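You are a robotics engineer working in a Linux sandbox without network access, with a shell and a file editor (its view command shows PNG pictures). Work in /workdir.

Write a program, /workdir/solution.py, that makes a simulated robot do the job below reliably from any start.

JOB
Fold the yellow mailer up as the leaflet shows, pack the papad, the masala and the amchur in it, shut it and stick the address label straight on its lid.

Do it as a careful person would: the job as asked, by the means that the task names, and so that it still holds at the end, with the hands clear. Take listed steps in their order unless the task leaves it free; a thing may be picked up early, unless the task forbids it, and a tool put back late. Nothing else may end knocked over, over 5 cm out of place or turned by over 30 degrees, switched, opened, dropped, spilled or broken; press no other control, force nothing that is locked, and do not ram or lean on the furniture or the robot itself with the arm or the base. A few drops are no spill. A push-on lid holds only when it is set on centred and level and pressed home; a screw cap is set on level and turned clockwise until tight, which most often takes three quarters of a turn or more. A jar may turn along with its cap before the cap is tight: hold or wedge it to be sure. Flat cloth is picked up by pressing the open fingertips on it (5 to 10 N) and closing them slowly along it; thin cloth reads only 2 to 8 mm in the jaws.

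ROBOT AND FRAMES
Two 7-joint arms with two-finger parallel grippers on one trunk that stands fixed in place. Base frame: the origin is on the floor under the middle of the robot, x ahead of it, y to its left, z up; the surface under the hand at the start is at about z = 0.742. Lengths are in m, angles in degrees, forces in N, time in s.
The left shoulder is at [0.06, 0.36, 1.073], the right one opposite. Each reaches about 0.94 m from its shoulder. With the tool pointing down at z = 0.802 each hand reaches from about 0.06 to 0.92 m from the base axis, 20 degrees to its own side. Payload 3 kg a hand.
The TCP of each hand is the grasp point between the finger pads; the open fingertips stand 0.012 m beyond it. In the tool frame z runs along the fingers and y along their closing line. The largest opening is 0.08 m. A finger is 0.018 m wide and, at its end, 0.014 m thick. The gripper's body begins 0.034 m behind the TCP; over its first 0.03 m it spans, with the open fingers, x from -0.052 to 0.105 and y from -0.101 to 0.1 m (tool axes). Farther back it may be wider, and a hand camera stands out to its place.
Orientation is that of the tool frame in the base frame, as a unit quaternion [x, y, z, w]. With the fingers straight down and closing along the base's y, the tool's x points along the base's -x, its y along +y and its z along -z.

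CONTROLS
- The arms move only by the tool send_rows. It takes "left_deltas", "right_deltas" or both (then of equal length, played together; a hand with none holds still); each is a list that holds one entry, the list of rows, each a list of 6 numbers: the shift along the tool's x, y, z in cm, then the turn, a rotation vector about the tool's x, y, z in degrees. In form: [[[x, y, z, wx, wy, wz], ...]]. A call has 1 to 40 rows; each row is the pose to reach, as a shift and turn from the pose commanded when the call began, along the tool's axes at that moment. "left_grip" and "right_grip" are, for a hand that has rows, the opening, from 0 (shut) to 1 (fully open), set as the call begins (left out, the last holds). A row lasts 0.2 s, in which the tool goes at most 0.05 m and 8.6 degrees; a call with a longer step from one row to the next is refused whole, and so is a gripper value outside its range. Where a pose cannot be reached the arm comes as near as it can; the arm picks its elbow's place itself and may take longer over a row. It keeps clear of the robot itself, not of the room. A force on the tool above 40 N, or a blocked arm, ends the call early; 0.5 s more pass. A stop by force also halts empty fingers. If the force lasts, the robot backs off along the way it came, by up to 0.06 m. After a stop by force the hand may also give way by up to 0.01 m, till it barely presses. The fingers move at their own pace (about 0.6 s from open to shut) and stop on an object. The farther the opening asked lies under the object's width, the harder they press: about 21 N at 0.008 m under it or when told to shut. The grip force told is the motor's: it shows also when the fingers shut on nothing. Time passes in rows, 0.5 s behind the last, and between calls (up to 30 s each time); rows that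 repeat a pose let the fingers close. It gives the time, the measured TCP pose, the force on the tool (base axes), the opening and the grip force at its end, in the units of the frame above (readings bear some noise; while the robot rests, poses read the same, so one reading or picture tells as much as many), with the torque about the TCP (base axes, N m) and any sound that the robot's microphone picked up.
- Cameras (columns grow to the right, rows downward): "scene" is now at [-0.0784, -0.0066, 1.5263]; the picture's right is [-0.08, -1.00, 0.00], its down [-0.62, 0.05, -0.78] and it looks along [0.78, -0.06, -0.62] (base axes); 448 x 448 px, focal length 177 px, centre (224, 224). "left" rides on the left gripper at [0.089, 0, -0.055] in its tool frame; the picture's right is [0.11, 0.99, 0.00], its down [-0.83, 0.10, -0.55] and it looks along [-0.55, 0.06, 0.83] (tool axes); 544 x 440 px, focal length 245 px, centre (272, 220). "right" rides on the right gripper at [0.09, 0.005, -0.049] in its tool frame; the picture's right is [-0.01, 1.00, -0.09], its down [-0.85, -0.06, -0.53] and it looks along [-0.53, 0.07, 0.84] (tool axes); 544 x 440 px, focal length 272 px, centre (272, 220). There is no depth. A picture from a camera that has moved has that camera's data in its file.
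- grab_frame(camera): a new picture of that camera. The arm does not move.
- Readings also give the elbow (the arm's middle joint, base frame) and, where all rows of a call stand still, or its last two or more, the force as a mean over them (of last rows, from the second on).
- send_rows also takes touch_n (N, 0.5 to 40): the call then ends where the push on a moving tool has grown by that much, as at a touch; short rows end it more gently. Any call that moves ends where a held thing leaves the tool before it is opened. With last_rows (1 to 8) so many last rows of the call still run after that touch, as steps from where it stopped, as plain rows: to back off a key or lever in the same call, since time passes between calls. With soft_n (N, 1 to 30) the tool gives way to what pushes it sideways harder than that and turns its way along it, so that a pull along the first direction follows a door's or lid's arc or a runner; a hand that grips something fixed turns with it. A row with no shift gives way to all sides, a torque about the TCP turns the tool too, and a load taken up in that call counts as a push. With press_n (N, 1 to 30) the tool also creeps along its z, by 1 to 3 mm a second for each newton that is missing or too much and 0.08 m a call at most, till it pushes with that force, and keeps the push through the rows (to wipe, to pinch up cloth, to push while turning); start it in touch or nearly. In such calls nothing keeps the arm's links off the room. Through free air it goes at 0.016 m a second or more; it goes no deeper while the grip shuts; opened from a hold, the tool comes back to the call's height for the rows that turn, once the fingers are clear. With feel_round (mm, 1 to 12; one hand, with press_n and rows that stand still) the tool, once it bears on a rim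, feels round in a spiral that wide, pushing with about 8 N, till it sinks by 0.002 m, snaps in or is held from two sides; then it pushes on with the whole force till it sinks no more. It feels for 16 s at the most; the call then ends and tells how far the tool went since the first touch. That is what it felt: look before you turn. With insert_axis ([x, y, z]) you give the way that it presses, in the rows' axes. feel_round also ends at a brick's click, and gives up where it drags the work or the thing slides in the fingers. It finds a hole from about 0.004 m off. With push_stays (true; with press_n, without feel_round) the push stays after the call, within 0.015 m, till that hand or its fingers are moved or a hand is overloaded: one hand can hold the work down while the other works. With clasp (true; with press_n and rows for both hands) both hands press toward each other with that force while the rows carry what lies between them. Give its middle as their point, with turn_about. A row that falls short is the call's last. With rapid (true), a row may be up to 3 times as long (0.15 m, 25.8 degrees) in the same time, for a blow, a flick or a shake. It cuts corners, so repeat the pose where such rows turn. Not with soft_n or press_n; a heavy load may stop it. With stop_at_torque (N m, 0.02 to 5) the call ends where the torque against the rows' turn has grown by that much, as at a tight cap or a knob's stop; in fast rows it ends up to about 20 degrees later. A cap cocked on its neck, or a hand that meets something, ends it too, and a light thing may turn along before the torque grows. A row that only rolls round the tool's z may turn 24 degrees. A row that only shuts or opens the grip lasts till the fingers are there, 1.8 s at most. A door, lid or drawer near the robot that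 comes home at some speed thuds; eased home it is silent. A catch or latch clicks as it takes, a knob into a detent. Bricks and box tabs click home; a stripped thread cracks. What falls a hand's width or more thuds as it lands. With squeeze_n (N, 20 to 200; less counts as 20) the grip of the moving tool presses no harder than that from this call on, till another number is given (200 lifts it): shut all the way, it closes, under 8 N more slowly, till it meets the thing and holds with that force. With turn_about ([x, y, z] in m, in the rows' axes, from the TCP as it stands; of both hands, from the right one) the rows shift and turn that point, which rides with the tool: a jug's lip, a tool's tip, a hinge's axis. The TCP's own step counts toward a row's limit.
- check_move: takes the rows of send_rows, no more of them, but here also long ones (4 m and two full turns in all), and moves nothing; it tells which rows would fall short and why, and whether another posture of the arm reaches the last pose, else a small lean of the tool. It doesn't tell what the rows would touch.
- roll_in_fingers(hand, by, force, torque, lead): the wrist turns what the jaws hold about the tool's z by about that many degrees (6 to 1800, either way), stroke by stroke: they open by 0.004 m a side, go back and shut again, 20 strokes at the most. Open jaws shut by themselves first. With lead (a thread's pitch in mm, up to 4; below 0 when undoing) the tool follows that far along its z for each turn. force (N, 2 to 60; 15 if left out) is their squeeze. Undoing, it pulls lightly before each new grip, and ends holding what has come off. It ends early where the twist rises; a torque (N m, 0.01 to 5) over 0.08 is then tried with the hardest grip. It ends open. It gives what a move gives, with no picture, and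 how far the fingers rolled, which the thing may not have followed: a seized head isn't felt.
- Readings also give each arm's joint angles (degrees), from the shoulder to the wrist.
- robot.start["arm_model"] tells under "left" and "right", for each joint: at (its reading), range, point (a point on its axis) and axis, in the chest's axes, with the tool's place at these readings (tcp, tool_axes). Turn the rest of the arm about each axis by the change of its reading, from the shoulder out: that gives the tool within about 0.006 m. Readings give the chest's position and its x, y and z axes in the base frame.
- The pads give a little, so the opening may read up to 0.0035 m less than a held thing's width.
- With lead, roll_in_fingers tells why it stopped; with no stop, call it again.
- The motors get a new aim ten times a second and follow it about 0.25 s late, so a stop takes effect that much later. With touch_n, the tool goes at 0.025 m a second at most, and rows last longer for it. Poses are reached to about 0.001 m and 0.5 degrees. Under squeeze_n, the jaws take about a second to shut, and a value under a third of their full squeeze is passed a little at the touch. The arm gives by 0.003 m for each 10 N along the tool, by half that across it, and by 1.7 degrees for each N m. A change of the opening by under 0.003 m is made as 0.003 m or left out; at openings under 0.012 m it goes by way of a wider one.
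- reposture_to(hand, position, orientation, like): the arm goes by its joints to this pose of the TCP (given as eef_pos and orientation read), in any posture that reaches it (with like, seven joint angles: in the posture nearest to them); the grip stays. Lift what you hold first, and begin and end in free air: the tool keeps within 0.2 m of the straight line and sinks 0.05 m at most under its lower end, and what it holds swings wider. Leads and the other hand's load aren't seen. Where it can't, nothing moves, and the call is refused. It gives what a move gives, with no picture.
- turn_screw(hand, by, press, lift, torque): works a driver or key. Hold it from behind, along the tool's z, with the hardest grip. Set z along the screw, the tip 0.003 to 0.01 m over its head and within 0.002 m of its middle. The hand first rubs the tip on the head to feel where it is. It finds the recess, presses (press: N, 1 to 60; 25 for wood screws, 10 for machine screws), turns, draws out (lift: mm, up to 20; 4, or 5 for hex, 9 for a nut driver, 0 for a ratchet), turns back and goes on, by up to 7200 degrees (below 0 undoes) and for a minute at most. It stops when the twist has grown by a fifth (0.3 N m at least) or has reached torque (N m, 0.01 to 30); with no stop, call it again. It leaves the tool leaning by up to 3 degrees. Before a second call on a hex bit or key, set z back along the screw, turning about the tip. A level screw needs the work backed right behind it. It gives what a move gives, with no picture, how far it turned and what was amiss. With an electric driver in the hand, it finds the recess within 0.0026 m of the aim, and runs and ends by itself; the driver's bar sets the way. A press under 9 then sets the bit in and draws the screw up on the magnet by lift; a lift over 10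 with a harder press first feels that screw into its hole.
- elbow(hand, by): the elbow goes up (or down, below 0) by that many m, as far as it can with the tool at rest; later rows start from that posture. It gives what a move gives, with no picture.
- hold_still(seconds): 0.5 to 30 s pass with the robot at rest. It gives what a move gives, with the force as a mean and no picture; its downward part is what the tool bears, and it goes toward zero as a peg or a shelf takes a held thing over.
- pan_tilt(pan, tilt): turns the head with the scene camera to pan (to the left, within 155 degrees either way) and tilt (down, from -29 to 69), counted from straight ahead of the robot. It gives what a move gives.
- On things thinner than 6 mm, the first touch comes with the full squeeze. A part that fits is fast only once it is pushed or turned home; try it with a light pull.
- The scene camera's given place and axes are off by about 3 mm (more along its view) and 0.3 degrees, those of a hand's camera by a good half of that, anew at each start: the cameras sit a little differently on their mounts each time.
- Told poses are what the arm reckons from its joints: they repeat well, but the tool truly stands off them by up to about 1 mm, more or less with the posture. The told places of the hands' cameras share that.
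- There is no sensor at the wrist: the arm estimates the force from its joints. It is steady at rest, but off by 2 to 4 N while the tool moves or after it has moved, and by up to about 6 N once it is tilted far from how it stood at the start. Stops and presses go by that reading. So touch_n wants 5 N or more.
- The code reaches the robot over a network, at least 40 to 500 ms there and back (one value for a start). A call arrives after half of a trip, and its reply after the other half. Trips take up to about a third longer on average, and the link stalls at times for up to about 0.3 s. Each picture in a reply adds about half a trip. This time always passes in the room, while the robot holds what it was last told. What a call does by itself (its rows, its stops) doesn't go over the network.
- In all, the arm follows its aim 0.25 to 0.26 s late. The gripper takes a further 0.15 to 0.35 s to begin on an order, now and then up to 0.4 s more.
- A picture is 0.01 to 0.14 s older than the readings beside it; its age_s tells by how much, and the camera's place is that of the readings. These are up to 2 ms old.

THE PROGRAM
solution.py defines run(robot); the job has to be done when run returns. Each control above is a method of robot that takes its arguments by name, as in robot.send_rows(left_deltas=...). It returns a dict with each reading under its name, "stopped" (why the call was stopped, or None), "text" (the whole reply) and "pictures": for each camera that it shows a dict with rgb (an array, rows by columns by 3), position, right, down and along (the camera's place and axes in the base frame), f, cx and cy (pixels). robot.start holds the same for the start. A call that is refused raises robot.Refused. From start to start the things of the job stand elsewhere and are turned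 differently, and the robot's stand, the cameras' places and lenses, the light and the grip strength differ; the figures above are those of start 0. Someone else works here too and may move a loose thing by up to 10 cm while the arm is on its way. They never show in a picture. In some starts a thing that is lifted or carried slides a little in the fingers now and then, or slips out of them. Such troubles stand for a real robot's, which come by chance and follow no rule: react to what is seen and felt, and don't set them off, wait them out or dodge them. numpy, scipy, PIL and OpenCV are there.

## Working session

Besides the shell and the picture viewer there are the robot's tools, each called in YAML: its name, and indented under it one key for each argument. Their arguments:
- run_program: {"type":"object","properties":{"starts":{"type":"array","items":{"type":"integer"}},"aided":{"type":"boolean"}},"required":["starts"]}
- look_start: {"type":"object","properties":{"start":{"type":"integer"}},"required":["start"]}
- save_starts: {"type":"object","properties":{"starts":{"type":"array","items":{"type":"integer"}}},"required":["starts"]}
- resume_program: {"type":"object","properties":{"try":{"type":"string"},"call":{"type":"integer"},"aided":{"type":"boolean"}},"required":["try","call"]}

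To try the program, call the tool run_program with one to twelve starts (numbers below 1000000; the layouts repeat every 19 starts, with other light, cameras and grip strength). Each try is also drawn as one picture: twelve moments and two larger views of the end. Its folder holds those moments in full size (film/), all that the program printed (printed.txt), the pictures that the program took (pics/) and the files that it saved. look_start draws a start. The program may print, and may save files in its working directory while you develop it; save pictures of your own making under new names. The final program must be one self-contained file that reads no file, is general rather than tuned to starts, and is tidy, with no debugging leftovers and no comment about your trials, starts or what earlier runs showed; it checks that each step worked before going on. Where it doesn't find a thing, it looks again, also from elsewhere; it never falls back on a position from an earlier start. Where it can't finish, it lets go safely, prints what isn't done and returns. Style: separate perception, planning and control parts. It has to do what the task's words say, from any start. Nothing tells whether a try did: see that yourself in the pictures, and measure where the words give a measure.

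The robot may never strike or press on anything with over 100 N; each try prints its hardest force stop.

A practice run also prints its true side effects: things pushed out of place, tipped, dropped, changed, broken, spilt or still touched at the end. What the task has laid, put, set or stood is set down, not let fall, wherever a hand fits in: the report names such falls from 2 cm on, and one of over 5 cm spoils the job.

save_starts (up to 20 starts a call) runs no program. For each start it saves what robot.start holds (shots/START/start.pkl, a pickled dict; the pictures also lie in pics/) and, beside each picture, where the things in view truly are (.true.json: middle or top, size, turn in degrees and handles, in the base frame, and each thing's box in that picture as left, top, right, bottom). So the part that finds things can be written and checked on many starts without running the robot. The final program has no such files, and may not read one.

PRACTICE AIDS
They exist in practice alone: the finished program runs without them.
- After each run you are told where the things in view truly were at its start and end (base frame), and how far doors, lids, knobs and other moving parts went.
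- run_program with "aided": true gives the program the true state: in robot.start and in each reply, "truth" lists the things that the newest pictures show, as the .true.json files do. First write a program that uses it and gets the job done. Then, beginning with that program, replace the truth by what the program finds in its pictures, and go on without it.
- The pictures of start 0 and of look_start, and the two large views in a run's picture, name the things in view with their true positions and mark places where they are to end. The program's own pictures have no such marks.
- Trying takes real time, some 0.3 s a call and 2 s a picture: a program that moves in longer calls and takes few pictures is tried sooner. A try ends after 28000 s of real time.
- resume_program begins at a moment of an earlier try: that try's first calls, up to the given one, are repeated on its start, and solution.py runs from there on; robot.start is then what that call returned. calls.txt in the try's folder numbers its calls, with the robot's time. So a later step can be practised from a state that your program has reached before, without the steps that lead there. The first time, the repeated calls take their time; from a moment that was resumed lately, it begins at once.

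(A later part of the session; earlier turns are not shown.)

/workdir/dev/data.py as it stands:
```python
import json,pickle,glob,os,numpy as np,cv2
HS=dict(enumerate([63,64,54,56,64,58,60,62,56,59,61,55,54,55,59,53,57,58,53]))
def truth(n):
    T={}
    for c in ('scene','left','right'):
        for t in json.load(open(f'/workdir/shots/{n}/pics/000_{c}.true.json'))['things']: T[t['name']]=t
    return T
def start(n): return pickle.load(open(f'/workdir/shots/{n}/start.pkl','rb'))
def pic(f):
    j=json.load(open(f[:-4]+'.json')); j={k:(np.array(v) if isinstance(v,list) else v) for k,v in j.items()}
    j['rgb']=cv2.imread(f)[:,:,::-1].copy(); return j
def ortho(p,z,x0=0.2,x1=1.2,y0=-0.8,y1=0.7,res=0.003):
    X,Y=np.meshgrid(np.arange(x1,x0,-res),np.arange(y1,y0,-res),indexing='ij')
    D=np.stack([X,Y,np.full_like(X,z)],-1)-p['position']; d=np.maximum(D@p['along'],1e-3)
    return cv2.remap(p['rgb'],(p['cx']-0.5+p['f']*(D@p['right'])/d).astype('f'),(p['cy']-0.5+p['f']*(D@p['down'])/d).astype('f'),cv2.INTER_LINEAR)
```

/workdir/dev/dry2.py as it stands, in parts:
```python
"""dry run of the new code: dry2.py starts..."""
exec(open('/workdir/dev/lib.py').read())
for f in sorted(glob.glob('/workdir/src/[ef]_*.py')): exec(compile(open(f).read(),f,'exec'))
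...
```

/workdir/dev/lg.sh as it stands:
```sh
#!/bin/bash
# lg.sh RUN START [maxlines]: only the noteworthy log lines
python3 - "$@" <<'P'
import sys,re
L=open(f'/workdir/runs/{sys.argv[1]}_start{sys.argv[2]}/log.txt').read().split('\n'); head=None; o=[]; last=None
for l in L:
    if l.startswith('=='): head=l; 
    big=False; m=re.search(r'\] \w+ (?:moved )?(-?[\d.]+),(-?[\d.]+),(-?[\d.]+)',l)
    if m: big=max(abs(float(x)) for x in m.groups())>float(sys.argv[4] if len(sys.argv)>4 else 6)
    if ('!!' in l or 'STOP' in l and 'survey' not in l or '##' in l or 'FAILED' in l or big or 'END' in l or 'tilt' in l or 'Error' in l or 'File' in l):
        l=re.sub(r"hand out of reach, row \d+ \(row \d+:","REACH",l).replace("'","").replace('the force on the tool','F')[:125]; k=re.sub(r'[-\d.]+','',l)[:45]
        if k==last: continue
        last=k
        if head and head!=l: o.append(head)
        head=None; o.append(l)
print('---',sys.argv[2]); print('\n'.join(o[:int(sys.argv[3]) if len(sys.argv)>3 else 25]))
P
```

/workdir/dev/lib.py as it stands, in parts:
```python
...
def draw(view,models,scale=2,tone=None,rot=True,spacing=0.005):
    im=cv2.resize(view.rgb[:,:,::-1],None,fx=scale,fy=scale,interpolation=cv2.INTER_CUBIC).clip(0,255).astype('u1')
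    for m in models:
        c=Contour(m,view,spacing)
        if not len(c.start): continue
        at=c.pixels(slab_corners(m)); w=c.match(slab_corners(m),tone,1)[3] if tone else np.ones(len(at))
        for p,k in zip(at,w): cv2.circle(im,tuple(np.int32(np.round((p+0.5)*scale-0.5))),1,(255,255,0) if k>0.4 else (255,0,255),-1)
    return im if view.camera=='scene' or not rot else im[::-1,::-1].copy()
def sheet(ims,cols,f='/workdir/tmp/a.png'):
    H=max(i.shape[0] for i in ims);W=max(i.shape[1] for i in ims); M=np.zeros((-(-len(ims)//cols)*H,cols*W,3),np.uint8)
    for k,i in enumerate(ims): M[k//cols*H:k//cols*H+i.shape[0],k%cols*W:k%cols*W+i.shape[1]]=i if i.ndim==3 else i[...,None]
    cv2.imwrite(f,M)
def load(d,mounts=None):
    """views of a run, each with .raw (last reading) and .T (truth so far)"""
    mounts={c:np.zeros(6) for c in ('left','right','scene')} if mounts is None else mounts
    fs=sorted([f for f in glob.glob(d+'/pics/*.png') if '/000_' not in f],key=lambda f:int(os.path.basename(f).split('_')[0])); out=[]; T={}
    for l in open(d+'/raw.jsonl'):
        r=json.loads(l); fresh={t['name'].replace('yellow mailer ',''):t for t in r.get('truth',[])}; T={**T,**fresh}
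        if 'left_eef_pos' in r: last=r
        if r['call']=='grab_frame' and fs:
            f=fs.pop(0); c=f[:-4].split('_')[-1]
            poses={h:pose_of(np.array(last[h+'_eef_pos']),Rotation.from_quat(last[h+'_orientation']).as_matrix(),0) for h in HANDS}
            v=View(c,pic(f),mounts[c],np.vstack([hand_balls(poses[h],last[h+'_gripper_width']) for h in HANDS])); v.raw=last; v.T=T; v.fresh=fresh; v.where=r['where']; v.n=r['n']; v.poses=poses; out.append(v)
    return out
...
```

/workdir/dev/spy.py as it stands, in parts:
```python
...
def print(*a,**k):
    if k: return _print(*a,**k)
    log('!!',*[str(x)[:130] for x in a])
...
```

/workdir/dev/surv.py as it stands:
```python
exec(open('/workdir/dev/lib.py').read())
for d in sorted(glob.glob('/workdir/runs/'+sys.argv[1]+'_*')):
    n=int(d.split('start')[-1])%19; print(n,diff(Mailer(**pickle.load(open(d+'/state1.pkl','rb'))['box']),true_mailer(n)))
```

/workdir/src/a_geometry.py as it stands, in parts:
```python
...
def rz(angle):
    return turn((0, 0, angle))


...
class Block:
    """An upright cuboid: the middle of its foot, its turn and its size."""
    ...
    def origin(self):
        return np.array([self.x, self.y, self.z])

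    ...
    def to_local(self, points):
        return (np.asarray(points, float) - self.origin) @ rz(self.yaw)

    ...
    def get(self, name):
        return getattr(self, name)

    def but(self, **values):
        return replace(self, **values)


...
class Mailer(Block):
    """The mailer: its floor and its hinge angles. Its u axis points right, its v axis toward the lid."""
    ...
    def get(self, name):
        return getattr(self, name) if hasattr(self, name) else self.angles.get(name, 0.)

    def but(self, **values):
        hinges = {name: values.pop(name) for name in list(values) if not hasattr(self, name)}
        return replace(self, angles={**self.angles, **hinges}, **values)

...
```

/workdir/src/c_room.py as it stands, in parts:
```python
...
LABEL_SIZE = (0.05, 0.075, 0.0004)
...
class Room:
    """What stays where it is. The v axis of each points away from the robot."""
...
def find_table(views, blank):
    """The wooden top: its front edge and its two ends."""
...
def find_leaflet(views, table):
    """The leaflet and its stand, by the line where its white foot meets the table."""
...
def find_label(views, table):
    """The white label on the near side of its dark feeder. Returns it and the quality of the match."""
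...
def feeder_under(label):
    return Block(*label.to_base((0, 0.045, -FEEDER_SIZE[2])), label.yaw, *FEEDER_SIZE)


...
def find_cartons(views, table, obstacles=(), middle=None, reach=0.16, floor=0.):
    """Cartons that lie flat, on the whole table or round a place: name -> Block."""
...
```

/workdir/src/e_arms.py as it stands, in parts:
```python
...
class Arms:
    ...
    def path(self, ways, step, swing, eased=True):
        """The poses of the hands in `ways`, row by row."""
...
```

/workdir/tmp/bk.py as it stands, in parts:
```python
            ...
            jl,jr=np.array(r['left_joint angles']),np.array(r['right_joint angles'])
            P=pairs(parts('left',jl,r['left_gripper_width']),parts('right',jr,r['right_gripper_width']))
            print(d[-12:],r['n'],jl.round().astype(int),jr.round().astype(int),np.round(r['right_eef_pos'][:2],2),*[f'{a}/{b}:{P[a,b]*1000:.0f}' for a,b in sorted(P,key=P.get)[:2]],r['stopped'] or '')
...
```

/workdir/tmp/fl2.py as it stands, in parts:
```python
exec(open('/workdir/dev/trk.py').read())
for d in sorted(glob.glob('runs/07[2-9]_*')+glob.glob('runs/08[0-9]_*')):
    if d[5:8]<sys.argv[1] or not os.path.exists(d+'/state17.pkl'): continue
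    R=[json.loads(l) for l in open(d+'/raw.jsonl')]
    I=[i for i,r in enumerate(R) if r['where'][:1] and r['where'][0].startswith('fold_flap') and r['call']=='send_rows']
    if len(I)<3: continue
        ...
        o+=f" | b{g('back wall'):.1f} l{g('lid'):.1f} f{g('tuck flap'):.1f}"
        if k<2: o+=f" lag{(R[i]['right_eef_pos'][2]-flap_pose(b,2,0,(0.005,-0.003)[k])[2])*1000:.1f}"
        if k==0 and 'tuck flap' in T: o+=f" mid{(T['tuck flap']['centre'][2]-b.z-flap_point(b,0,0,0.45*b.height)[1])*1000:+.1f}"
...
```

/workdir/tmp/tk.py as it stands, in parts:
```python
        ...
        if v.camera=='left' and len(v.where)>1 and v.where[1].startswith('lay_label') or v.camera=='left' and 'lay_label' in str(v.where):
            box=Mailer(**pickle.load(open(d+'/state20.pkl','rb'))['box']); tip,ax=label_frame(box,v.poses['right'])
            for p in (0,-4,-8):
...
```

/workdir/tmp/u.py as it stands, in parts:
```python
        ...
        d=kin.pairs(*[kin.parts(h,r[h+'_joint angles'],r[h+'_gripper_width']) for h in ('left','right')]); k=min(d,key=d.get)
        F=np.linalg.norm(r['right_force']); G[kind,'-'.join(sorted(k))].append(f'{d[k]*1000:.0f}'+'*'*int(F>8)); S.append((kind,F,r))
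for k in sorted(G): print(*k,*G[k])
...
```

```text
truly, at the end (base frame, m): address label middle [0.583, 0.075, 0.801], turned -70.0 degrees; yellow mailer left wall top middle [0.544, 0.184, 0.803], turned to 78.4 degrees (shut 90.0, open 0.0); yellow mailer right wall top middle [0.608, 0.008, 0.802], turned to 93.9 degrees (shut 90.0, open 0.0); yellow mailer left lid wing middle [0.548, 0.176, 0.776], turned to 91.7 degrees (shut 90.0, open 0.0); yellow mailer right lid wing middle [0.605, 0.017, 0.776], turned to 91.4 degrees (shut 90.0, open 0.0); yellow mailer left outer wall middle [0.542, 0.187, 0.77], turned to 89.7 degrees (shut 90.0, open 0.0); yellow mailer right outer wall middle [0.609, 0.005, 0.77], turned to 89.6 degrees (shut 90.0, open 0.0); yellow mailer left inner wall middle [0.545, 0.181, 0.772], turned to 100.8 degrees (shut 90.0, open 0.0); yellow mailer right inner wall middle [0.606, 0.012, 0.77], turned to 85.4 degrees (shut 90.0, open 0.0); yellow mailer lid middle [0.576, 0.096, 0.799], turned to 91.5 degrees (shut 90.0, open 0.0); yellow mailer front wall middle [0.524, 0.078, 0.769], turned to 89.4 degrees (shut 90.0, open 0.0); yellow mailer tuck flap middle [0.527, 0.079, 0.769], turned to 88.1 degrees (shut 90.0, open 0.0); yellow mailer back wall middle [0.626, 0.115, 0.77], turned to 91.0 degrees (shut 90.0, open 0.0); label feeder middle [0.568, -0.333, 0.774], turned -70.0 degrees; mailer leaflet middle [0.88, 0.092, 0.869], turned -75.0 degrees
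truly, parts that move: yellow mailer right back ear turns from 90 (shut) to 0 (open) degrees: 0 at the start, -6.7 to 135.7 on the way, 89.5 at the end; yellow mailer right outer wall turns from 90 (shut) to 0 (open) degrees: -0 at the start, -1.3 to 90.4 on the way, 89.6 at the end; yellow mailer back wall turns from 90 (shut) to 0 (open) degrees: -0 at the start, -0 to 91.2 on the way, 91 at the end; yellow mailer right wall top turns from 90 (shut) to 0 (open) degrees: -0 at the start, -0.2 to 96 on the way, 93.9 at the end; yellow mailer right lid wing turns from 90 (shut) to 0 (open) degrees: 0 at the start, 0 to 154.3 on the way, 91.4 at the end; yellow mailer right inner wall turns from 90 (shut) to 0 (open) degrees: -0 at the start, -0 to 112.1 on the way, 85.4 at the end; yellow mailer right front ear turns from 90 (shut) to 0 (open) degrees: -0 at the start, -12.8 to 139.4 on the way, 89.5 at the end; yellow mailer lid turns from 90 (shut) to 0 (open) degrees: -0 at the start, -0 to 91.5 on the way, 91.5 at the end

start 70: the program ran to its end; ended at 1086 s after 594 calls; force stops 0; side effects: none; picture: runs/088_start70/film.png
truly, at the start (base frame, m): yellow mailer middle [0.721, -0.013, 0.733], turned 64.0 degrees; papad middle [0.802, 0.337, 0.741], turned 59.0 degrees; yellow mailer inside top [0.717, -0.012, 0.735], turned 64.0 degrees; masala middle [0.71, 0.343, 0.742], turned -147.0 degrees; amchur middle [0.718, 0.251, 0.742], turned -22.0 degrees; address label middle [0.636, -0.282, 0.807], turned -111.0 degrees; yellow mailer left back ear middle [0.605, -0.074, 0.733], turned to 0.0 degrees (shut 90.0, open 0.0); yellow mailer left lid wing middle [0.537, -0.03, 0.733], turned to 0.0 degrees (shut 90.0, open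 0.0); yellow mailer left inner wall middle [0.646, -0.17, 0.733], turned to 0.0 degrees (shut 90.0, open 0.0); yellow mailer left wall top middle [0.659, -0.143, 0.733], turned to -0.0 degrees (shut 90.0, open 0.0); yellow mailer left outer wall middle [0.672, -0.116, 0.733], turned to -0.0 degrees (shut 90.0, open 0.0); label feeder middle [0.678, -0.298, 0.769], turned -111.0 degrees; yellow mailer back wall middle [0.649, 0.021, 0.733], turned to -0.0 degrees (shut 90.0, open 0.0); yellow mailer lid middle [0.578, 0.055, 0.733], turned to -0.0 degrees (shut 90.0, open 0.0); yellow mailer left front ear middle [0.746, -0.142, 0.733], turned to -0.0 degrees (shut 90.0, open 0.0); yellow mailer tuck flap middle [0.511, 0.087, 0.733], turned to -0.0 degrees (shut 90.0, open 0.0)
truly, at the end (base frame, m): address label middle [0.713, 0.079, 0.788], turned -76.0 degrees; yellow mailer left wall top middle [0.687, 0.18, 0.788], turned to 87.9 degrees (shut 90.0, open 0.0); yellow mailer right wall top middle [0.727, 0.02, 0.788], turned to 94.7 degrees (shut 90.0, open 0.0); yellow mailer left lid wing middle [0.691, 0.173, 0.766], turned to 89.1 degrees (shut 90.0, open 0.0); yellow mailer left outer wall middle [0.687, 0.183, 0.761], turned to 89.5 degrees (shut 90.0, open 0.0); yellow mailer right lid wing middle [0.727, 0.028, 0.766], turned to 88.8 degrees (shut 90.0, open 0.0); yellow mailer right outer wall middle [0.728, 0.017, 0.761], turned to 89.5 degrees (shut 90.0, open 0.0); yellow mailer left inner wall middle [0.688, 0.176, 0.762], turned to 91.4 degrees (shut 90.0, open 0.0); yellow mailer right inner wall middle [0.727, 0.024, 0.761], turned to 84.5 degrees (shut 90.0, open 0.0); yellow mailer lid middle [0.708, 0.1, 0.786], turned to 91.5 degrees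 (shut 90.0, open 0.0); yellow mailer front wall middle [0.656, 0.087, 0.76], turned to 89.4 degrees (shut 90.0, open 0.0); yellow mailer tuck flap middle [0.659, 0.088, 0.76], turned to 88.0 degrees (shut 90.0, open 0.0); yellow mailer back wall middle [0.758, 0.113, 0.761], turned to 90.8 degrees (shut 90.0, open 0.0); label feeder middle [0.678, -0.298, 0.769], turned -111.0 degrees; mailer leaflet middle [1.093, -0.07, 0.864], turned -95.0 degrees
truly, parts that move: yellow mailer left back ear turns from 90 (shut) to 0 (open) degrees: 0 at the start, -6.1 to 135.1 on the way, 89.5 at the end; yellow mailer left lid wing turns from 90 (shut) to 0 (open) degrees: 0 at the start, -0.3 to 150.7 on the way, 89.1 at the end; yellow mailer left inner wall turns from 90 (shut) to 0 (open) degrees: 0 at the start, 0 to 129.1 on the way, 91.4 at the end; yellow mailer left wall top turns from 90 (shut) to 0 (open) degrees: -0 at the start, -0.1 to 88.1 on the way, 87.9 at the end; yellow mailer left outer wall turns from 90 (shut) to 0 (open) degrees: -0 at the start, -0 to 90.6 on the way, 89.5 at the end; yellow mailer back wall turns from 90 (shut) to 0 (open) degrees: -0 at the start, -0 to 91.4 on the way, 90.8 at the end; yellow mailer lid turns from 90 (shut) to 0 (open) degrees: -0 at the start, -1 to 91.5 on the way, 91.5 at the end; yellow mailer left front ear turns from 90 (shut) to 0 (open) degrees: -0 at the start, -12 to 138.4 on the way, 89.5 at the end

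start 1058: the program ran to its end; ended at 1169 s after 604 calls; force stops 1, the hardest at 40 N; side effects: none; picture: runs/088_start1058/film.png
truly, at the start (base frame, m): yellow mailer middle [0.721, -0.014, 0.733], turned 64.0 degrees; papad middle [0.802, 0.336, 0.741], turned 59.0 degrees; yellow mailer inside top [0.717, -0.012, 0.735], turned 64.0 degrees; masala middle [0.71, 0.343, 0.742], turned -147.0 degrees; amchur middle [0.718, 0.25, 0.742], turned -22.0 degrees; address label middle [0.636, -0.282, 0.807], turned -111.0 degrees; yellow mailer left wall top middle [0.659, -0.143, 0.733], turned to -0.0 degrees (shut 90.0, open 0.0); yellow mailer left outer wall middle [0.672, -0.116, 0.733], turned to -0.0 degrees (shut 90.0, open 0.0); yellow mailer left inner wall middle [0.646, -0.17, 0.733], turned to 0.0 degrees (shut 90.0, open 0.0); yellow mailer left back ear middle [0.605, -0.074, 0.733], turned to 0.0 degrees (shut 90.0, open 0.0); yellow mailer left front ear middle [0.746, -0.142, 0.733], turned to -0.0 degrees (shut 90.0, open 0.0); label feeder middle [0.678, -0.299, 0.769], turned -111.0 degrees; yellow mailer left lid wing middle [0.537, -0.03, 0.733], turned to 0.0 degrees (shut 90.0, open 0.0); yellow mailer back wall middle [0.649, 0.021, 0.733], turned to -0.0 degrees (shut 90.0, open 0.0); yellow mailer front wall middle [0.793, -0.048, 0.733], turned to 0.0 degrees (shut 90.0, open 0.0); yellow mailer lid middle [0.578, 0.055, 0.733], turned to -0.0 degrees (shut 90.0, open 0.0)
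truly, at the end (base frame, m): address label middle [0.699, 0.084, 0.787], turned -74.0 degrees; yellow mailer left wall top middle [0.672, 0.183, 0.789], turned to 79.2 degrees (shut 90.0, open 0.0); yellow mailer right wall top middle [0.716, 0.024, 0.788], turned to 93.6 degrees (shut 90.0, open 0.0); yellow mailer left lid wing middle [0.676, 0.176, 0.766], turned to 89.2 degrees (shut 90.0, open 0.0); yellow mailer left outer wall middle [0.671, 0.186, 0.761], turned to 89.6 degrees (shut 90.0, open 0.0); yellow mailer right lid wing middle [0.715, 0.032, 0.766], turned to 88.8 degrees (shut 90.0, open 0.0); yellow mailer left inner wall middle [0.673, 0.179, 0.763], turned to 99.9 degrees (shut 90.0, open 0.0); yellow mailer right outer wall middle [0.717, 0.021, 0.761], turned to 89.5 degrees (shut 90.0, open 0.0); yellow mailer right inner wall middle [0.715, 0.028, 0.761], turned to 85.6 degrees (shut 90.0, open 0.0); yellow mailer lid middle [0.695, 0.104, 0.786], turned to 91.5 degrees (shut 90.0, open 0.0); yellow mailer front wall middle [0.643, 0.089, 0.76], turned to 89.4 degrees (shut 90.0, open 0.0); yellow mailer tuck flap middle [0.646, 0.09, 0.76], turned to 88.0 degrees (shut 90.0, open 0.0); yellow mailer back wall middle [0.744, 0.117, 0.761], turned to 91.0 degrees (shut 90.0, open 0.0); label feeder middle [0.678, -0.299, 0.769], turned -111.0 degrees; mailer leaflet middle [1.093, -0.07, 0.864], turned -95.0 degrees
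truly, parts that move: yellow mailer left wall top turns from 90 (shut) to 0 (open) degrees: -0 at the start, -0.1 to 80.7 on the way, 79.2 at the end; yellow mailer left outer wall turns from 90 (shut) to 0 (open) degrees: -0 at the start, -0 to 90.5 on the way, 89.6 at the end; yellow mailer left inner wall turns from 90 (shut) to 0 (open) degrees: 0 at the start, 0 to 130.1 on the way, 99.9 at the end; yellow mailer left back ear turns from 90 (shut) to 0 (open) degrees: 0 at the start, -6.7 to 135.2 on the way, 89.5 at the end; yellow mailer left front ear turns from 90 (shut) to 0 (open) degrees: -0 at the start, -10.9 to 140.1 on the way, 89.5 at the end; yellow mailer left lid wing turns from 90 (shut) to 0 (open) degrees: 0 at the start, -1.5 to 150.9 on the way, 89.2 at the end; yellow mailer back wall turns from 90 (shut) to 0 (open) degrees: -0 at the start, -0 to 91.4 on the way, 91 at the end; yellow mailer front wall turns from 90 (shut) to 0 (open) degrees: 0 at the start, 0 to 139.9 on the way, 89.4 at the end

start 1063: the program ran to its end; ended at 1173 s after 562 calls; force stops 0; side effects: none; picture: runs/088_start1063/film.png
truly, at the start (base frame, m): yellow mailer middle [0.598, -0.145, 0.749], turned -167.0 degrees; papad middle [0.704, 0.206, 0.756], turned -25.0 degrees; yellow mailer inside top [0.599, -0.149, 0.751], turned -167.0 degrees; masala middle [0.504, 0.01, 0.757], turned 159.0 degrees; amchur middle [0.587, 0.18, 0.758], turned 114.0 degrees; address label middle [0.419, -0.544, 0.823], turned -79.0 degrees; yellow mailer right lid wing middle [0.546, -0.32, 0.749], turned to 0.0 degrees (shut 90.0, open 0.0); yellow mailer right back ear middle [0.517, -0.245, 0.749], turned to 0.0 degrees (shut 90.0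, open 0.0); yellow mailer lid middle [0.634, -0.299, 0.749], turned to -0.0 degrees (shut 90.0, open 0.0); yellow mailer back wall middle [0.616, -0.223, 0.749], turned to -0.0 degrees (shut 90.0, open 0.0); yellow mailer tuck flap middle [0.651, -0.372, 0.749], turned to -0.0 degrees (shut 90.0, open 0.0); yellow mailer right outer wall middle [0.492, -0.17, 0.749], turned to -0.0 degrees (shut 90.0, open 0.0); yellow mailer right wall top middle [0.462, -0.177, 0.749], turned to -0.0 degrees (shut 90.0, open 0.0); yellow mailer right inner wall middle [0.434, -0.184, 0.749], turned to -0.0 degrees (shut 90.0, open 0.0); yellow mailer left lid wing middle [0.722, -0.279, 0.749], turned to 0.0 degrees (shut 90.0, open 0.0); yellow mailer left back ear middle [0.715, -0.199, 0.749], turned to 0.0 degrees (shut 90.0, open 0.0)
truly, at the end (base frame, m): address label middle [0.561, -0.043, 0.802], turned -77.0 degrees; yellow mailer left wall top middle [0.536, 0.054, 0.803], turned to 87.2 degrees (shut 90.0, open 0.0); yellow mailer right wall top middle [0.575, -0.1, 0.802], turned to 93.6 degrees (shut 90.0, open 0.0); yellow mailer right outer wall middle [0.576, -0.103, 0.776], turned to 89.5 degrees (shut 90.0, open 0.0); yellow mailer right lid wing middle [0.574, -0.091, 0.781], turned to 91.2 degrees (shut 90.0, open 0.0); yellow mailer left outer wall middle [0.535, 0.057, 0.776], turned to 89.5 degrees (shut 90.0, open 0.0); yellow mailer left lid wing middle [0.539, 0.045, 0.781], turned to 91.2 degrees (shut 90.0, open 0.0); yellow mailer left inner wall middle [0.537, 0.05, 0.777], turned to 92.0 degrees (shut 90.0, open 0.0); yellow mailer right inner wall middle [0.574, -0.096, 0.776], turned to 85.6 degrees (shut 90.0, open 0.0); yellow mailer lid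 middle [0.556, -0.023, 0.8], turned to 91.5 degrees (shut 90.0, open 0.0); yellow mailer front wall middle [0.504, -0.036, 0.776], turned to 89.4 degrees (shut 90.0, open 0.0); yellow mailer back wall middle [0.607, -0.01, 0.776], turned to 91.1 degrees (shut 90.0, open 0.0); mailer leaflet middle [0.902, -0.264, 0.88], turned -106.0 degrees; label feeder middle [0.464, -0.535, 0.785], turned -79.0 degrees
truly, parts that move: yellow mailer right lid wing turns from 90 (shut) to 0 (open) degrees: 0 at the start, 0 to 154.1 on the way, 91.2 at the end; yellow mailer right back ear turns from 90 (shut) to 0 (open) degrees: 0 at the start, -6.3 to 136 on the way, 89.5 at the end; yellow mailer lid turns from 90 (shut) to 0 (open) degrees: -0 at the start, -0 to 91.5 on the way, 91.5 at the end; yellow mailer back wall turns from 90 (shut) to 0 (open) degrees: -0 at the start, -0 to 91.4 on the way, 91.1 at the end; yellow mailer tuck flap turns from 90 (shut) to 0 (open) degrees: -0 at the start, -0 to 126.2 on the way, 88 at the end; yellow mailer right outer wall turns from 90 (shut) to 0 (open) degrees: -0 at the start, -1.3 to 90.5 on the way, 89.5 at the end; yellow mailer right wall top turns from 90 (shut) to 0 (open) degrees: -0 at the start, -0.2 to 98 on the way, 93.6 at the end; yellow mailer right inner wall turns from 90 (shut) to 0 (open) degrees: -0 at the start, -0 to 110.9 on the way, 85.6 at the end

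start 1095: the program ran to its end; ended at 957 s after 515 calls; force stops 0; side effects: none; picture: runs/088_start1095/film.png
truly, at the start (base frame, m): yellow mailer middle [0.499, 0.002, 0.74], turned -89.0 degrees; papad middle [0.479, 0.264, 0.748], turned 58.0 degrees; yellow mailer inside top [0.503, 0.002, 0.742], turned -89.0 degrees; masala middle [0.614, 0.383, 0.749], turned -118.0 degrees; amchur middle [0.48, 0.42, 0.749], turned 93.0 degrees; address label middle [0.695, -0.302, 0.814], turned -103.0 degrees; yellow mailer right outer wall middle [0.502, -0.12, 0.74], turned to -0.0 degrees (shut 90.0, open 0.0); yellow mailer right front ear middle [0.425, -0.114, 0.74], turned to -0.0 degrees (shut 90.0, open 0.0); yellow mailer front wall middle [0.422, 0.0, 0.74], turned to 0.0 degrees (shut 90.0, open 0.0); yellow mailer right wall top middle [0.503, -0.15, 0.74], turned to -0.0 degrees (shut 90.0, open 0.0); yellow mailer right back ear middle [0.579, -0.11, 0.74], turned to 0.0 degrees (shut 90.0, open 0.0); yellow mailer back wall middle [0.578, 0.004, 0.74], turned to -0.0 degrees (shut 90.0, open 0.0); yellow mailer right inner wall middle [0.504, -0.18, 0.74], turned to 0.0 degrees (shut 90.0, open 0.0); yellow mailer right lid wing middle [0.657, -0.097, 0.74], turned to 0.0 degrees (shut 90.0, open 0.0); yellow mailer lid middle [0.654, 0.006, 0.74], turned to -0.0 degrees (shut 90.0, open 0.0); yellow mailer left front ear middle [0.42, 0.114, 0.74], turned to -0.0 degrees (shut 90.0, open 0.0)
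truly, at the end (base frame, m): address label middle [0.484, -0.057, 0.793], turned -83.0 degrees; yellow mailer left wall top middle [0.47, 0.056, 0.795], turned to 81.8 degrees (shut 90.0, open 0.0); yellow mailer right wall top middle [0.492, -0.127, 0.794], turned to 94.0 degrees (shut 90.0, open 0.0); yellow mailer right lid wing middle [0.492, -0.118, 0.772], turned to 89.9 degrees (shut 90.0, open 0.0); yellow mailer left lid wing middle [0.473, 0.048, 0.772], turned to 89.9 degrees (shut 90.0, open 0.0); yellow mailer left outer wall middle [0.47, 0.059, 0.767], turned to 89.5 degrees (shut 90.0, open 0.0); yellow mailer right outer wall middle [0.492, -0.13, 0.767], turned to 89.5 degrees (shut 90.0, open 0.0); yellow mailer left inner wall middle [0.471, 0.052, 0.769], turned to 97.4 degrees (shut 90.0, open 0.0); yellow mailer right inner wall middle [0.491, -0.123, 0.767], turned to 85.3 degrees (shut 90.0, open 0.0); yellow mailer lid middle [0.482, -0.035, 0.792], turned to 91.5 degrees (shut 90.0, open 0.0); yellow mailer front wall middle [0.43, -0.041, 0.767], turned to 89.4 degrees (shut 90.0, open 0.0); yellow mailer tuck flap middle [0.433, -0.041, 0.766], turned to 88.0 degrees (shut 90.0, open 0.0); yellow mailer back wall middle [0.532, -0.03, 0.767], turned to 91.1 degrees (shut 90.0, open 0.0); label feeder middle [0.739, -0.312, 0.776], turned -103.0 degrees
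truly, parts that move: yellow mailer right outer wall turns from 90 (shut) to 0 (open) degrees: -0 at the start, -0.9 to 90.5 on the way, 89.5 at the end; yellow mailer right front ear turns from 90 (shut) to 0 (open) degrees: -0 at the start, -11.2 to 139.3 on the way, 89.4 at the end; yellow mailer front wall turns from 90 (shut) to 0 (open) degrees: 0 at the start, 0 to 140 on the way, 89.4 at the end; yellow mailer right wall top turns from 90 (shut) to 0 (open) degrees: -0 at the start, -0.2 to 95.1 on the way, 94 at the end; yellow mailer right back ear turns from 90 (shut) to 0 (open) degrees: 0 at the start, -6.8 to 137.2 on the way, 89.4 at the end; yellow mailer back wall turns from 90 (shut) to 0 (open) degrees: -0 at the start, -0 to 91.4 on the way, 91.1 at the end; yellow mailer right inner wall turns from 90 (shut) to 0 (open) degrees: 0 at the start, 0 to 108.8 on the way, 85.3 at the end; yellow mailer right lid wing turns from 90 (shut) to 0 (open) degrees: 0 at the start, 0 to 152 on the way, 89.9 at the end
```

```bash
cd /workdir; for s in 79 1078 1081 1043 1087 1011 70 1058 1063 1095; do dev/lg.sh 088 $s 40 13 | grep -v "held thing\|heard click\|^== "; grep "label \[" runs/088_start$s/log.txt; done; python3 dev/surv.py 088
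```

```text
--- 79
  label [21.   1.3 57. ] -0.4 q0.79 True
--- 1078
  label [21.4 -0.3 61.8] -0.0 q0.76 True
--- 1081
[78] STOP [slide+11, drag+9] in row 14 (right hand): F passed its limit at 4
!! While trying to take the label: it found no way there; nothing moved
  label [22.  -0.8 58.8] -0.7 q0.81 True
--- 1043
[78] STOP [slide+11, drag+9] in row 18 (right hand): F passed its limit at 4
!! While trying to roll the right wall over: the right wall does not click home
  label [20.   2.8 58.8] 0.6 q0.85 True
--- 1087
!! While trying to find the things: the label or a carton is not to be seen
!! While trying to pack the amchur: the amchur is no longer there
  label [22.9 -1.  65.5] 0.2 q0.84 True
--- 1011
[78] STOP [slide+11, drag+9] in row 5 (right hand): F passed its limit at 40
[552] STOP [take_label+18] in row 2 (right hand): F passed its limit at 60
  label [23.1 -0.6 65.3] 0.2 q0.83 True
--- 70
  label [21.6  0.4 56.3] -0.6 q0.83 True
--- 1058
[569] STOP [take_label+18] in row 2 (right hand): F passed its limit at 40
  label [19.6 -0.9 56.2] 0.3 q0.86 True
--- 1063
!! While trying to take the label: it found no way there; nothing moved
[522] ## [withdraw+11] right REACH joint 5, 6 at its end (1 is at the shoulder); short by 0.033 m and 6.0 degrees)
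  label [19.9  0.5 54.8] -1.5 q0.83 True
--- 1095
  label [21.7  0.  55.1] -0.3 q0.79 True
4 x+0.0 y+0.4 z+0.1 l-0.3 w+0.9 h+0.3 yaw+0.0
17 x+0.5 y-0.1 z+0.6 l+0.3 w+0.9 h-0.2 yaw-0.1
13 x-0.5 y-0.8 z-0.3 l+0.4 w+0.1 h+0.2 yaw+0.4
18 x+0.1 y+1.0 z-0.3 l+0.1 w+0.2 h+0.8 yaw+0.2
14 x+0.3 y+0.6 z-0.1 l-0.1 w+0.6 h+1.8 yaw-0.1
17 x+0.1 y-0.3 z+0.6 l+0.1 w+0.8 h-0.2 yaw-0.0
4 x+0.5 y+0.2 z+0.4 l+0.0 w+1.1 h+0.5 yaw+0.1
12 x+0.1 y+0.0 z-0.3 l+0.3 w+0.9 h+0.1 yaw+0.4
13 x+1.0 y-0.7 z-0.5 l+0.5 w+0.4 h+0.3 yaw+0.5
3 x+0.1 y+0.8 z+0.3 l-0.2 w+0.2 h-0.0 yaw-0.0
```

```bash
cd /workdir && sed -n '/^LABEL_GRIP/,$p' src/d_3pack.py; cat > tmp/lab1.py <<'P'
exec(open('/workdir/dev/lib.py').read())
for d in sorted(glob.glob('runs/07[4]_*')+glob.glob('runs/08[0-9]_*')):
    if not os.path.exists(d+'/state20.pkl'): continue
    R=[json.loads(l) for l in open(d+'/raw.jsonl')]
    I=[i for i,r in enumerate(R) if r['where'][:1] and r['where'][0].startswith('take_label') and r['call']=='send_rows' and r['right_gripper_width']<0.03]
    if len(I)<3: continue
    t=[t for r in R[:I[0]] for t in r.get('truth',[]) if t['name']=='address label'][-1]; L=Block(*t['centre'],t['yaw'],*LABEL_SIZE); o=d[5:].replace('start','').ljust(8)
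    for i in I[:2]:
        r=R[i]; ax=Rotation.from_quat(r['right_orientation']).as_matrix(); p=L.to_local(np.array(r['right_eef_pos'])+ax[:,2]*0.0127)*1000
        o+=' | %.1f,%.1f,%.1f'%tuple(p)+' F%.0f,%.0f,%.0f'%tuple(np.array(r['right_force'])@rz(L.yaw))+f" w{r['right_gripper_width']*1000:.1f}/{r['right_finger_force']:.0f}"+(' STOP'+r['stopped'][8:17]+r['stopped'].split('limit at')[1][:4] if r.get('stopped') and 'limit' in r['stopped'] else '')
    print(o,'yz%.2f'%ax[2,1])
P
python3 tmp/lab1.py
```

```text
LABEL_GRIP = 0.0255                     # from the label's middle to the fingertips
LABEL_U = 0.12                          # where the leaflet shows the label, as a share of the mailer's length


def slanted(block, point, roll, drop=0., lean=LABEL_LEAN):
    """The fingers pointing along a block's v axis and down, the hand's camera to one side (roll is 1 or -1)."""
    return at(block, point, 90 * roll, (0, -lean), (0, drop * roll, 0))


def label_pick_way(label, roll, lean):
    return [slanted(label, (0, -LABEL_GRIP - back, 0.003 + z), roll, lean=lean)
            for back, z in ((0.05, 0.12), (0.035, 0), (0, 0), (0, 0.15))]


def label_pose(box, roll, v, z, drop=0.):
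    return slanted(box, (LABEL_U * box.length, v, box.height + 0.002 + z), roll, drop)


def label_lay_way(box, roll):
    """Brings the label's drooping far end to its place on the lid, then lowers the held end about it."""
    free = LABEL_GRIP + LABEL_SIZE[1] / 2 - 0.0005
    arc = [(0.0345 - math.sqrt(free ** 2 - z ** 2) + 0.074 * (0.04 - z), z)
           for z in (0.04, 0.035, 0.03, 0.025, 0.02, 0.016, 0.013)]
    return [label_pose(box, roll, v, z) for v, z in [(-0.02, 0.16), (-0.015, 0.05)] + arc]


def label_frame(box, pose):
    """The origin and the axes of the plane in which the label droops from the fingers over the box."""
    across, ahead = rz(box.yaw)[:, 0], tool_axes(pose)[:, 2]
    return tip_of(pose), np.c_[across, ahead, np.cross(across, ahead)] @ turn((-4, 0, 0))


def label_correction(box, pose, held):
    """What to add to the hand's poses when the label has turned in the fingers."""
    tip, axes = label_frame(box, pose)
    back = turn(-held.yaw * axes[:, 2])
    middle = tip + axes @ (held.x, held.y, 0)
    return pose_of(tip + LABEL_GRIP * axes[:, 1] + back @ (pose[:3] - middle), back @ tool_axes(pose), pose[3]) - pose


def label_place(box):
    return Block(*box.to_base((LABEL_U * box.length, 0, box.height + 0.001)), box.yaw, *LABEL_SIZE)


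def label_leave_way(box, roll):
    """Draws the lower finger out from under the label."""
    return [label_pose(box, roll, v, z, 0.003) for v, z in ((-0.0245, 0.013), (-0.04, 0.013), (-0.06, 0.013), (-0.09, 0.16))]


def dab_pose(box, v, z, lean=0):
    """The left hand's fingertips over the label."""
    return at(box, (LABEL_U * box.length, v, box.height + 0.002 + z), -160, (-0.22 * lean, lean))


def plan_posture(arm, way, obstacles):
    """The joint angles at the first pose from which an arm follows a way best: (cost, joints)."""
    best, tried = (math.inf, None), []
    for turned, swung, rolled, wound in itertools.product((-40, 0, 40), (-50, 0, 50), (-120, -40, 40, 120), (-130, 30)):
        joints = first = arm.reach(way[0], np.array([turned, 30., swung, 125, rolled, 55, wound]))
        if first is None or any(np.abs(first - other).max() < 15 for other in tried):
            continue
        tried.append(first)
        cost = 0
        for pose in way:
            joints = arm.reach(pose, joints)
            if joints is None:
                break
            margin = np.minimum(joints - arm.range[:, 0], arm.range[:, 1] - joints).min()
            gap = min(ball_gap(block, arm.balls(joints)) for block in obstacles)
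            cost = max(cost, (shortfall(margin, 30) / 12) ** 2 + (shortfall(gap, 0.05) / 0.02) ** 2 + (joints[2] / 90) ** 2)
        else:
            best = min(best, (cost, first), key=lambda option: option[0])
    return best


def turning_poses(box, change, height):
    """Both hands' poses, pressing on the rims of the side walls, as the shut box is turned on the spot."""
    return {hand: [at(box.but(yaw=box.yaw + angle), (s * box.length / 2, 0, box.height - 0.001 + height), s * 90, (s * 12, 0))
                   for angle in np.linspace(0, change, 8)] for hand, s in SIGN.items()}


def plan_laying(arm, box, room, roll):
    laying = label_lay_way(box, roll)
    return plan_posture(arm, [laying[0], laying[-1]] + label_leave_way(box, roll)[2:], (room.table, room.feeder, box))


def plan_turning(arm, box, room):
    """How far to turn the box for labelling: the wrist cannot point the fingers straight away from the shoulder."""
    return next((change for change in (0, -15, -25) if plan_laying(arm, box.but(yaw=box.yaw + change), room, 1)[0] < 3), -35)


def plan_label(arm, label, box, room):
    """Which way round the hand takes the label: (cost, roll, way for taking it, posture at the start of that way)."""
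    plans = []
    for roll in (1, -1):
        extra, _ = plan_laying(arm, box, room, roll)
        for lean in (LABEL_LEAN, 42):
            way = label_pick_way(label, roll, lean)
            cost, taking = plan_posture(arm, way, (room.table, room.feeder, box))
            plans.append((cost + extra + (LABEL_LEAN - lean) / 4, roll, way, taking))
    return min(plans, key=lambda plan: plan[0])
074_28   | -0.2,-25.4,2.2 F0,-1,-1 w28.5/0 | 0.6,-25.5,8.9 F1,-1,-1 w0.4/32 yz0.82
074_32   | -0.1,-25.8,2.0 F-1,-2,-0 w27.6/0 | -0.2,-26.0,8.5 F-1,-0,1 w0.5/35 yz0.82
074_34   | -0.3,-26.0,2.9 F0,-2,0 w28.1/0 | -0.4,-25.9,8.1 F2,0,-0 w0.4/38 yz0.82
074_38   | -0.3,-24.8,2.8 F2,2,-3 w27.7/0 | 0.7,-24.6,8.9 F3,0,-1 w0.3/22 yz0.82
074_39   | 0.7,-25.9,1.8 F-2,-2,1 w28.5/0 | 0.3,-25.3,9.0 F-3,-2,4 w0.3/42 yz0.82
074_4    | -0.5,-25.6,2.3 F2,0,-2 w27.8/0 | -0.8,-25.6,9.0 F3,0,1 w0.3/29 yz-0.82
074_44   | -0.8,-25.7,2.4 F2,-2,0 w27.8/0 | -0.9,-26.5,9.1 F2,-5,5 w0.4/41 yz-0.82
074_46   | 0.1,-25.8,2.8 F0,-1,2 w27.7/0 | -0.1,-25.9,9.6 F0,-0,1 w0.3/31 yz0.82
074_50   | -0.2,-26.0,2.5 F-0,-2,-0 w27.6/0 | -1.1,-25.9,8.8 F-0,-2,-0 w0.5/34 yz0.82
074_54   | -1.7,-26.2,1.3 F-1,2,1 w27.7/0 | -1.1,-25.2,8.0 F-1,1,1 w0.4/36 yz0.82
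074_56   | 0.2,-25.6,2.0 F0,-1,2 w27.6/0 | -0.2,-25.9,8.3 F-0,-0,0 w0.3/33 yz-0.82
080_57   | 0.1,-25.2,2.2 F1,-1,1 w27.7/0 | -0.3,-23.1,7.5 F2,-2,4 w0.4/44 STOPin row 1  46  yz-0.83
080_67   | 1.1,-26.4,4.1 F1,0,-0 w27.6/0 | 0.9,-26.1,10.1 F0,0,1 w0.3/33 yz0.82
080_68   | -0.3,-25.7,1.4 F2,2,0 w27.6/0 | -0.1,-25.2,8.4 F1,2,2 w0.3/29 yz0.82
080_69   | -0.3,-25.9,2.8 F2,2,0 w27.8/0 | -0.8,-26.0,8.5 F1,2,1 w0.5/36 yz-0.82
080_70   | -0.2,-25.2,2.3 F1,1,0 w28.5/0 | -0.9,-22.7,6.8 F1,2,1 w0.4/40 STOPin row 2  47  yz0.82
082_57   | -0.2,-25.7,2.0 F1,-2,0 w28.4/0 | -0.3,-25.6,8.0 F2,1,0 w0.4/42 yz0.82
082_58   | -0.5,-25.6,1.9 F1,-0,1 w28.2/0 | -0.5,-25.0,8.1 F1,-2,1 w0.3/32 yz0.82
082_73   | -0.9,-26.1,2.7 F0,1,0 w28.1/0 | -0.4,-25.6,8.3 F0,1,0 w0.5/31 yz0.82
082_74   | -1.2,-25.3,2.0 F1,0,0 w28.5/0 | -1.0,-28.1,5.1 F1,0,4 w2.7/23 STOPin row 1  40  yz0.67
082_75   | 0.2,-24.6,2.7 F0,-1,-1 w28.5/0 | 0.3,-24.9,8.9 F1,1,2 w0.3/36 yz-0.82
082_76   | -0.5,-25.3,2.2 F2,-2,1 w27.7/0 | 0.1,-25.5,8.3 F2,-3,-0 w0.3/23 yz0.82
082_77   | -0.4,-25.8,1.9 F-1,-1,4 w27.8/0 | 0.4,-25.6,8.2 F-0,-1,4 w0.5/24 yz0.82
082_78   | 0.9,-25.6,1.6 F-2,0,1 w27.5/0 | 0.5,-26.3,8.1 F-2,2,1 w0.3/32 yz0.82
088_1011 | -1.1,-25.4,2.0 F-1,-1,4 w27.8/0 | -0.8,-23.3,6.2 F1,-2,2 w0.2/42 STOPin row 2  60  yz-0.83
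088_1043 | 1.1,-25.1,2.8 F-0,-0,3 w27.6/0 | 2.0,-24.5,10.3 F4,6,7 w1.3/22 yz0.68
088_1058 | 0.8,-26.1,2.4 F-2,-2,2 w27.9/0 | 0.5,-24.6,7.7 F-4,-2,2 w0.4/36 STOPin row 2  40  yz0.83
088_1063 | 0.1,-25.4,2.7 F1,2,-1 w28.2/0 | 0.7,-26.1,8.6 F1,1,-3 w0.3/36 yz-0.82
088_1078 | -0.2,-24.4,3.3 F-2,2,2 w27.9/0 | 0.3,-24.7,9.2 F-3,-0,1 w0.4/29 yz0.82
088_1081 | -0.3,-25.3,2.8 F-1,-2,1 w27.6/0 | 0.9,-25.5,8.7 F-1,-1,1 w0.5/30 yz-0.67
088_1087 | 0.2,-25.0,1.6 F-0,-1,1 w28.4/0 | 0.0,-25.8,7.7 F1,-1,3 w0.4/35 yz-0.82
088_1095 | -0.1,-25.7,2.6 F0,-1,-2 w28.0/0 | -0.3,-26.1,8.8 F1,2,-1 w0.4/37 yz-0.82
088_70   | -0.5,-25.2,2.2 F0,2,1 w28.1/0 | -0.7,-24.5,8.5 F-1,5,-1 w0.4/41 yz0.82
088_79   | -0.3,-24.7,2.6 F0,1,2 w28.0/0 | -0.1,-25.4,7.7 F1,1,1 w0.4/40 yz0.82
```

```bash
cd /workdir && cat tmp/lk2.py | head -20; python3 tmp/lk2.py 088_1043 r 34 2>&1 | cut -c1-130; cat > tmp/s1087.py <<'P'
exec(open('/workdir/dev/lib.py').read())
d='runs/088_start1087'; S=pickle.load(open(d+'/state1.pkl','rb')); V=load(d,S['mounts'])[:30]
W=[v for v in V if v.where[0].startswith('survey+9')]; print([(v.n,v.camera) for v in W]); box=Mailer(**S['box']); ims=[]
for wide in (W[:3],W[3:6]):
    table=find_table(wide[:2],box); label,fit=find_label(wide[:2],table); room=Room(table,find_leaflet(wide,table),feeder_under(label)); C=find_cartons(wide[:2],table,(room.leaflet,room.feeder))
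    print(np.round([table.x,table.y,table.yaw,table.length],3),round(fit,2),label.origin.round(3),list(C))
    ims+=[draw(v,[table.but(height=0.001),label,*C.values()],1) for v in wide[:2]]
sheet(ims[:2],2)
P
rm -f tmp/a.png; OMP_NUM_THREADS=1 python3 tmp/s1087.py
```

```text
import sys,json,glob,pickle
exec(open('/workdir/src/a_geometry.py').read())
d='/workdir/runs/'+sys.argv[1].replace('_','_start'); hand={'l':'left','r':'right'}[sys.argv[2]]
box=Mailer(**pickle.load(open(sorted(glob.glob(d+'/state*.pkl'))[-1],'rb'))['box']); T={}; s=SIGN[hand]; cur=None; n=0
for l in open(d+'/raw.jsonl'):
    r=json.loads(l); F={t['name'].replace('yellow mailer ',''):t for t in r.get('truth',[])}; T.update(F); w=' '.join(r['where'])
    if r['call']!='send_rows': continue
    if 'roll_side+' in w and 'hold_wall+2' in w: cur='left' if r['left_eef_pos'][2]>r['right_eef_pos'][2] else 'right'
    if cur!=hand or not('lock+' in w or 'roll_side+15' in w or 'roll_side+16' in w): continue
    m=T['yellow mailer']; b=box.but(x=m['centre'][0],y=m['centre'][1],yaw=m['yaw'])
    p=pose_of(np.array(r[hand+'_eef_pos']),Rotation.from_quat(r[hand+'_orientation']).as_matrix(),0); t=b.to_local(tip_of(p))*1e3
    f=r[hand+'_force']@rz(b.yaw); g=lambda k:f"{F[k]['now']:.1f}" if k in F else '-'
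    print(r['n'],r['where'][-1] if 'push' in w else r['where'][0],f"u{s*t[0]-b.length*500:.1f} v{t[1]:.0f} z{t[2]-b.height*1e3+47:.1f} F{s*f[0]:.0f},{f[1]:.0f},{f[2]:.0f} w{r[hand+'_gripper_width']*1e3:.1f}/{r[hand+'_finger_force']:.0f}",'o',g(hand+' outer wall'),'t',g(hand+' wall top'),'i',g(hand+' inner wall'),'f',g('front wall'),'b',g('back wall'),'tilt',m['tilt'] if 'yellow mailer' in F else '-',r.get('heard',''))
    n+=1
    if n>=int(sys.argv[3]): break
316 roll_side+15 u111.8 v-20 z32.3 F6,-5,16 w44.8/0 o -0.1 t 2.7 i 74.2 f 90.2 b - tilt 0 
317 roll_side+15 u58.8 v-20 z67.0 F1,1,-1 w44.8/0 o 0.0 t 7.7 i 35.4 f - b - tilt 0 
318 roll_side+15 u-6.8 v-21 z60.2 F1,0,-0 w44.8/0 o 0.0 t - i - f - b - tilt 0 
319 roll_side+15 u-10.7 v-21 z54.9 F2,1,1 w44.8/0 o 0.0 t - i - f 90.2 b - tilt 0 
320 roll_side+15 u-12.8 v-21 z38.8 F-1,0,1 w44.8/0 o 0.0 t - i - f 90.2 b - tilt 0 
321 roll_side+15 u-11.0 v-21 z18.4 F0,0,0 w44.8/0 o 0.0 t 7.7 i - f 90.2 b - tilt 0 
322 roll_side+16 u-9.0 v-21 z15.0 F1,0,1 w27.9/0 o 0.0 t 7.7 i - f 90.2 b - tilt 0 
324 roll_side+21 u-0.2 v-19 z14.4 F-2,1,5 w2.9/22 o 0.0 t 7.7 i 35.4 f 90.5 b 88.4 tilt 0 
352 roll_side+15 u108.6 v-22 z25.5 F3,0,1 w44.6/0 o 0.7 t 16.5 i 63.8 f 91.0 b - tilt 0 
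353 roll_side+15 u56.1 v-23 z66.9 F2,-1,-1 w44.6/0 o 42.4 t 18.3 i 63.0 f - b - tilt 0 
354 roll_side+15 u-8.8 v-23 z61.1 F0,-1,1 w44.8/0 o 84.4 t 18.5 i 64.4 f - b - tilt 0 
355 roll_side+15 u-12.1 v-23 z55.0 F1,-1,4 w44.8/0 o 86.0 t 20.7 i 72.9 f - b - tilt 0 
356 roll_side+15 u-15.0 v-22 z39.5 F0,-0,4 w45.0/0 o 90.4 t 21.6 i 90.9 f - b - tilt 0 
357 roll_side+15 u-12.8 v-23 z18.8 F-0,0,3 w45.0/0 o 85.8 t 20.6 i 116.4 f - b - tilt 0 
358 roll_side+16 u-10.9 v-22 z15.2 F1,0,2 w27.2/1 o 90.1 t 18.5 i 131.8 f - b - tilt 0 
360 roll_side+21 u-4.1 v-21 z13.9 F-1,0,3 w13.7/14 o 90.5 t 40.9 i 128.7 f 91.0 b 88.4 tilt 0 
361 roll_side+21 u-5.9 v-21 z13.3 F-1,-1,1 w17.7/1 o 90.3 t 36.4 i 128.1 f 91.0 b 88.5 tilt 0 
362 roll_side+21 u-3.2 v-21 z7.5 F-0,-1,6 w18.1/4 o 90.5 t 44.1 i 126.6 f 91.0 b 88.5 tilt 0 
363 roll_side+21 u-5.0 v-21 z7.5 F1,0,2 w23.2/1 o 90.3 t 36.7 i 127.8 f 91.0 b 88.6 tilt 0 
364 roll_side+21 u-8.7 v-22 z12.8 F1,-1,-0 w23.2/1 o 89.7 t 33.8 i 125.5 f 91.0 b 88.6 tilt 1 
365 roll_side+21 u-2.0 v-22 z13.0 F0,-0,1 w9.5/16 o 90.5 t 54.4 i 123.5 f 91.1 b 88.8 tilt 0 
366 roll_side+21 u-4.0 v-22 z12.9 F1,-0,1 w14.4/2 o 90.4 t 44.2 i 125.9 f 91.1 b 88.8 tilt 1 
367 roll_side+21 u-1.4 v-22 z7.0 F-2,-0,3 w14.4/4 o 90.5 t 52.8 i 123.0 f 91.1 b 88.8 tilt 0 
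368 roll_side+21 u0.3 v-21 z5.3 F-0,0,2 w11.8/17 o 90.5 t 58.8 i 120.7 f 91.1 b 88.8 tilt 0 
369 roll_side+21 u0.1 v-22 z4.8 F6,-6,34 w12.0/18 o 90.4 t 64.9 i 114.9 f 91.1 b 88.9 tilt 0 
370 roll_side+21 u-2.0 v-22 z5.1 F1,-0,2 w17.5/2 o 90.1 t 55.8 i 117.5 f 91.1 b 88.9 tilt 0 
371 roll_side+21 u-4.9 v-22 z12.4 F1,0,2 w15.8/1 o 89.9 t 53.9 i 116.7 f 91.1 b 88.9 tilt 2 
372 roll_side+21 u-2.0 v-22 z12.4 F1,-1,2 w8.9/21 o 90.5 t 58.6 i 120.8 f 91.1 b 88.9 tilt 1 
373 roll_side+21 u-3.9 v-22 z12.3 F1,-1,2 w13.5/1 o 90.1 t 54.9 i 118.7 f 91.1 b 88.9 tilt 2 
374 roll_side+21 u-0.5 v-22 z6.3 F-0,1,4 w13.7/3 o 90.4 t 56.5 i 121.0 f 91.1 b 88.9 tilt 0 
375 roll_side+21 u-1.1 v-22 z4.3 F4,-6,28 w14.6/6 o 90.3 t 69.2 i 108.2 f 91.0 b 88.9 tilt 0 
376 roll_side+21 u0.7 v-23 z5.4 F-0,1,2 w12.3/21 o 90.3 t 66.0 i 113.9 f 91.0 b 88.9 tilt 0 
377 roll_side+21 u0.7 v-23 z5.4 F-0,1,2 w12.3/22 o 90.3 t 65.8 i 114.1 f 91.0 b 88.9 tilt 0 
378 roll_side+21 u0.2 v-22 z4.6 F3,-6,29 w12.3/22 o 90.4 t 66.2 i 113.7 f 91.0 b 88.9 tilt 0 
[(5, 'left'), (6, 'right'), (7, 'scene'), (32, 'left'), (33, 'right'), (34, 'scene')]
[ 6.310e-01 -2.000e-02 -8.325e+01  1.025e+00] 0.92 [ 0.526 -0.348  0.811] ['amchur', 'papad', 'masala']
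[ 6.310e-01 -2.000e-02 -8.325e+01  1.019e+00] 0.86 [ 0.526 -0.349  0.811] ['amchur', 'masala', 'papad']
```

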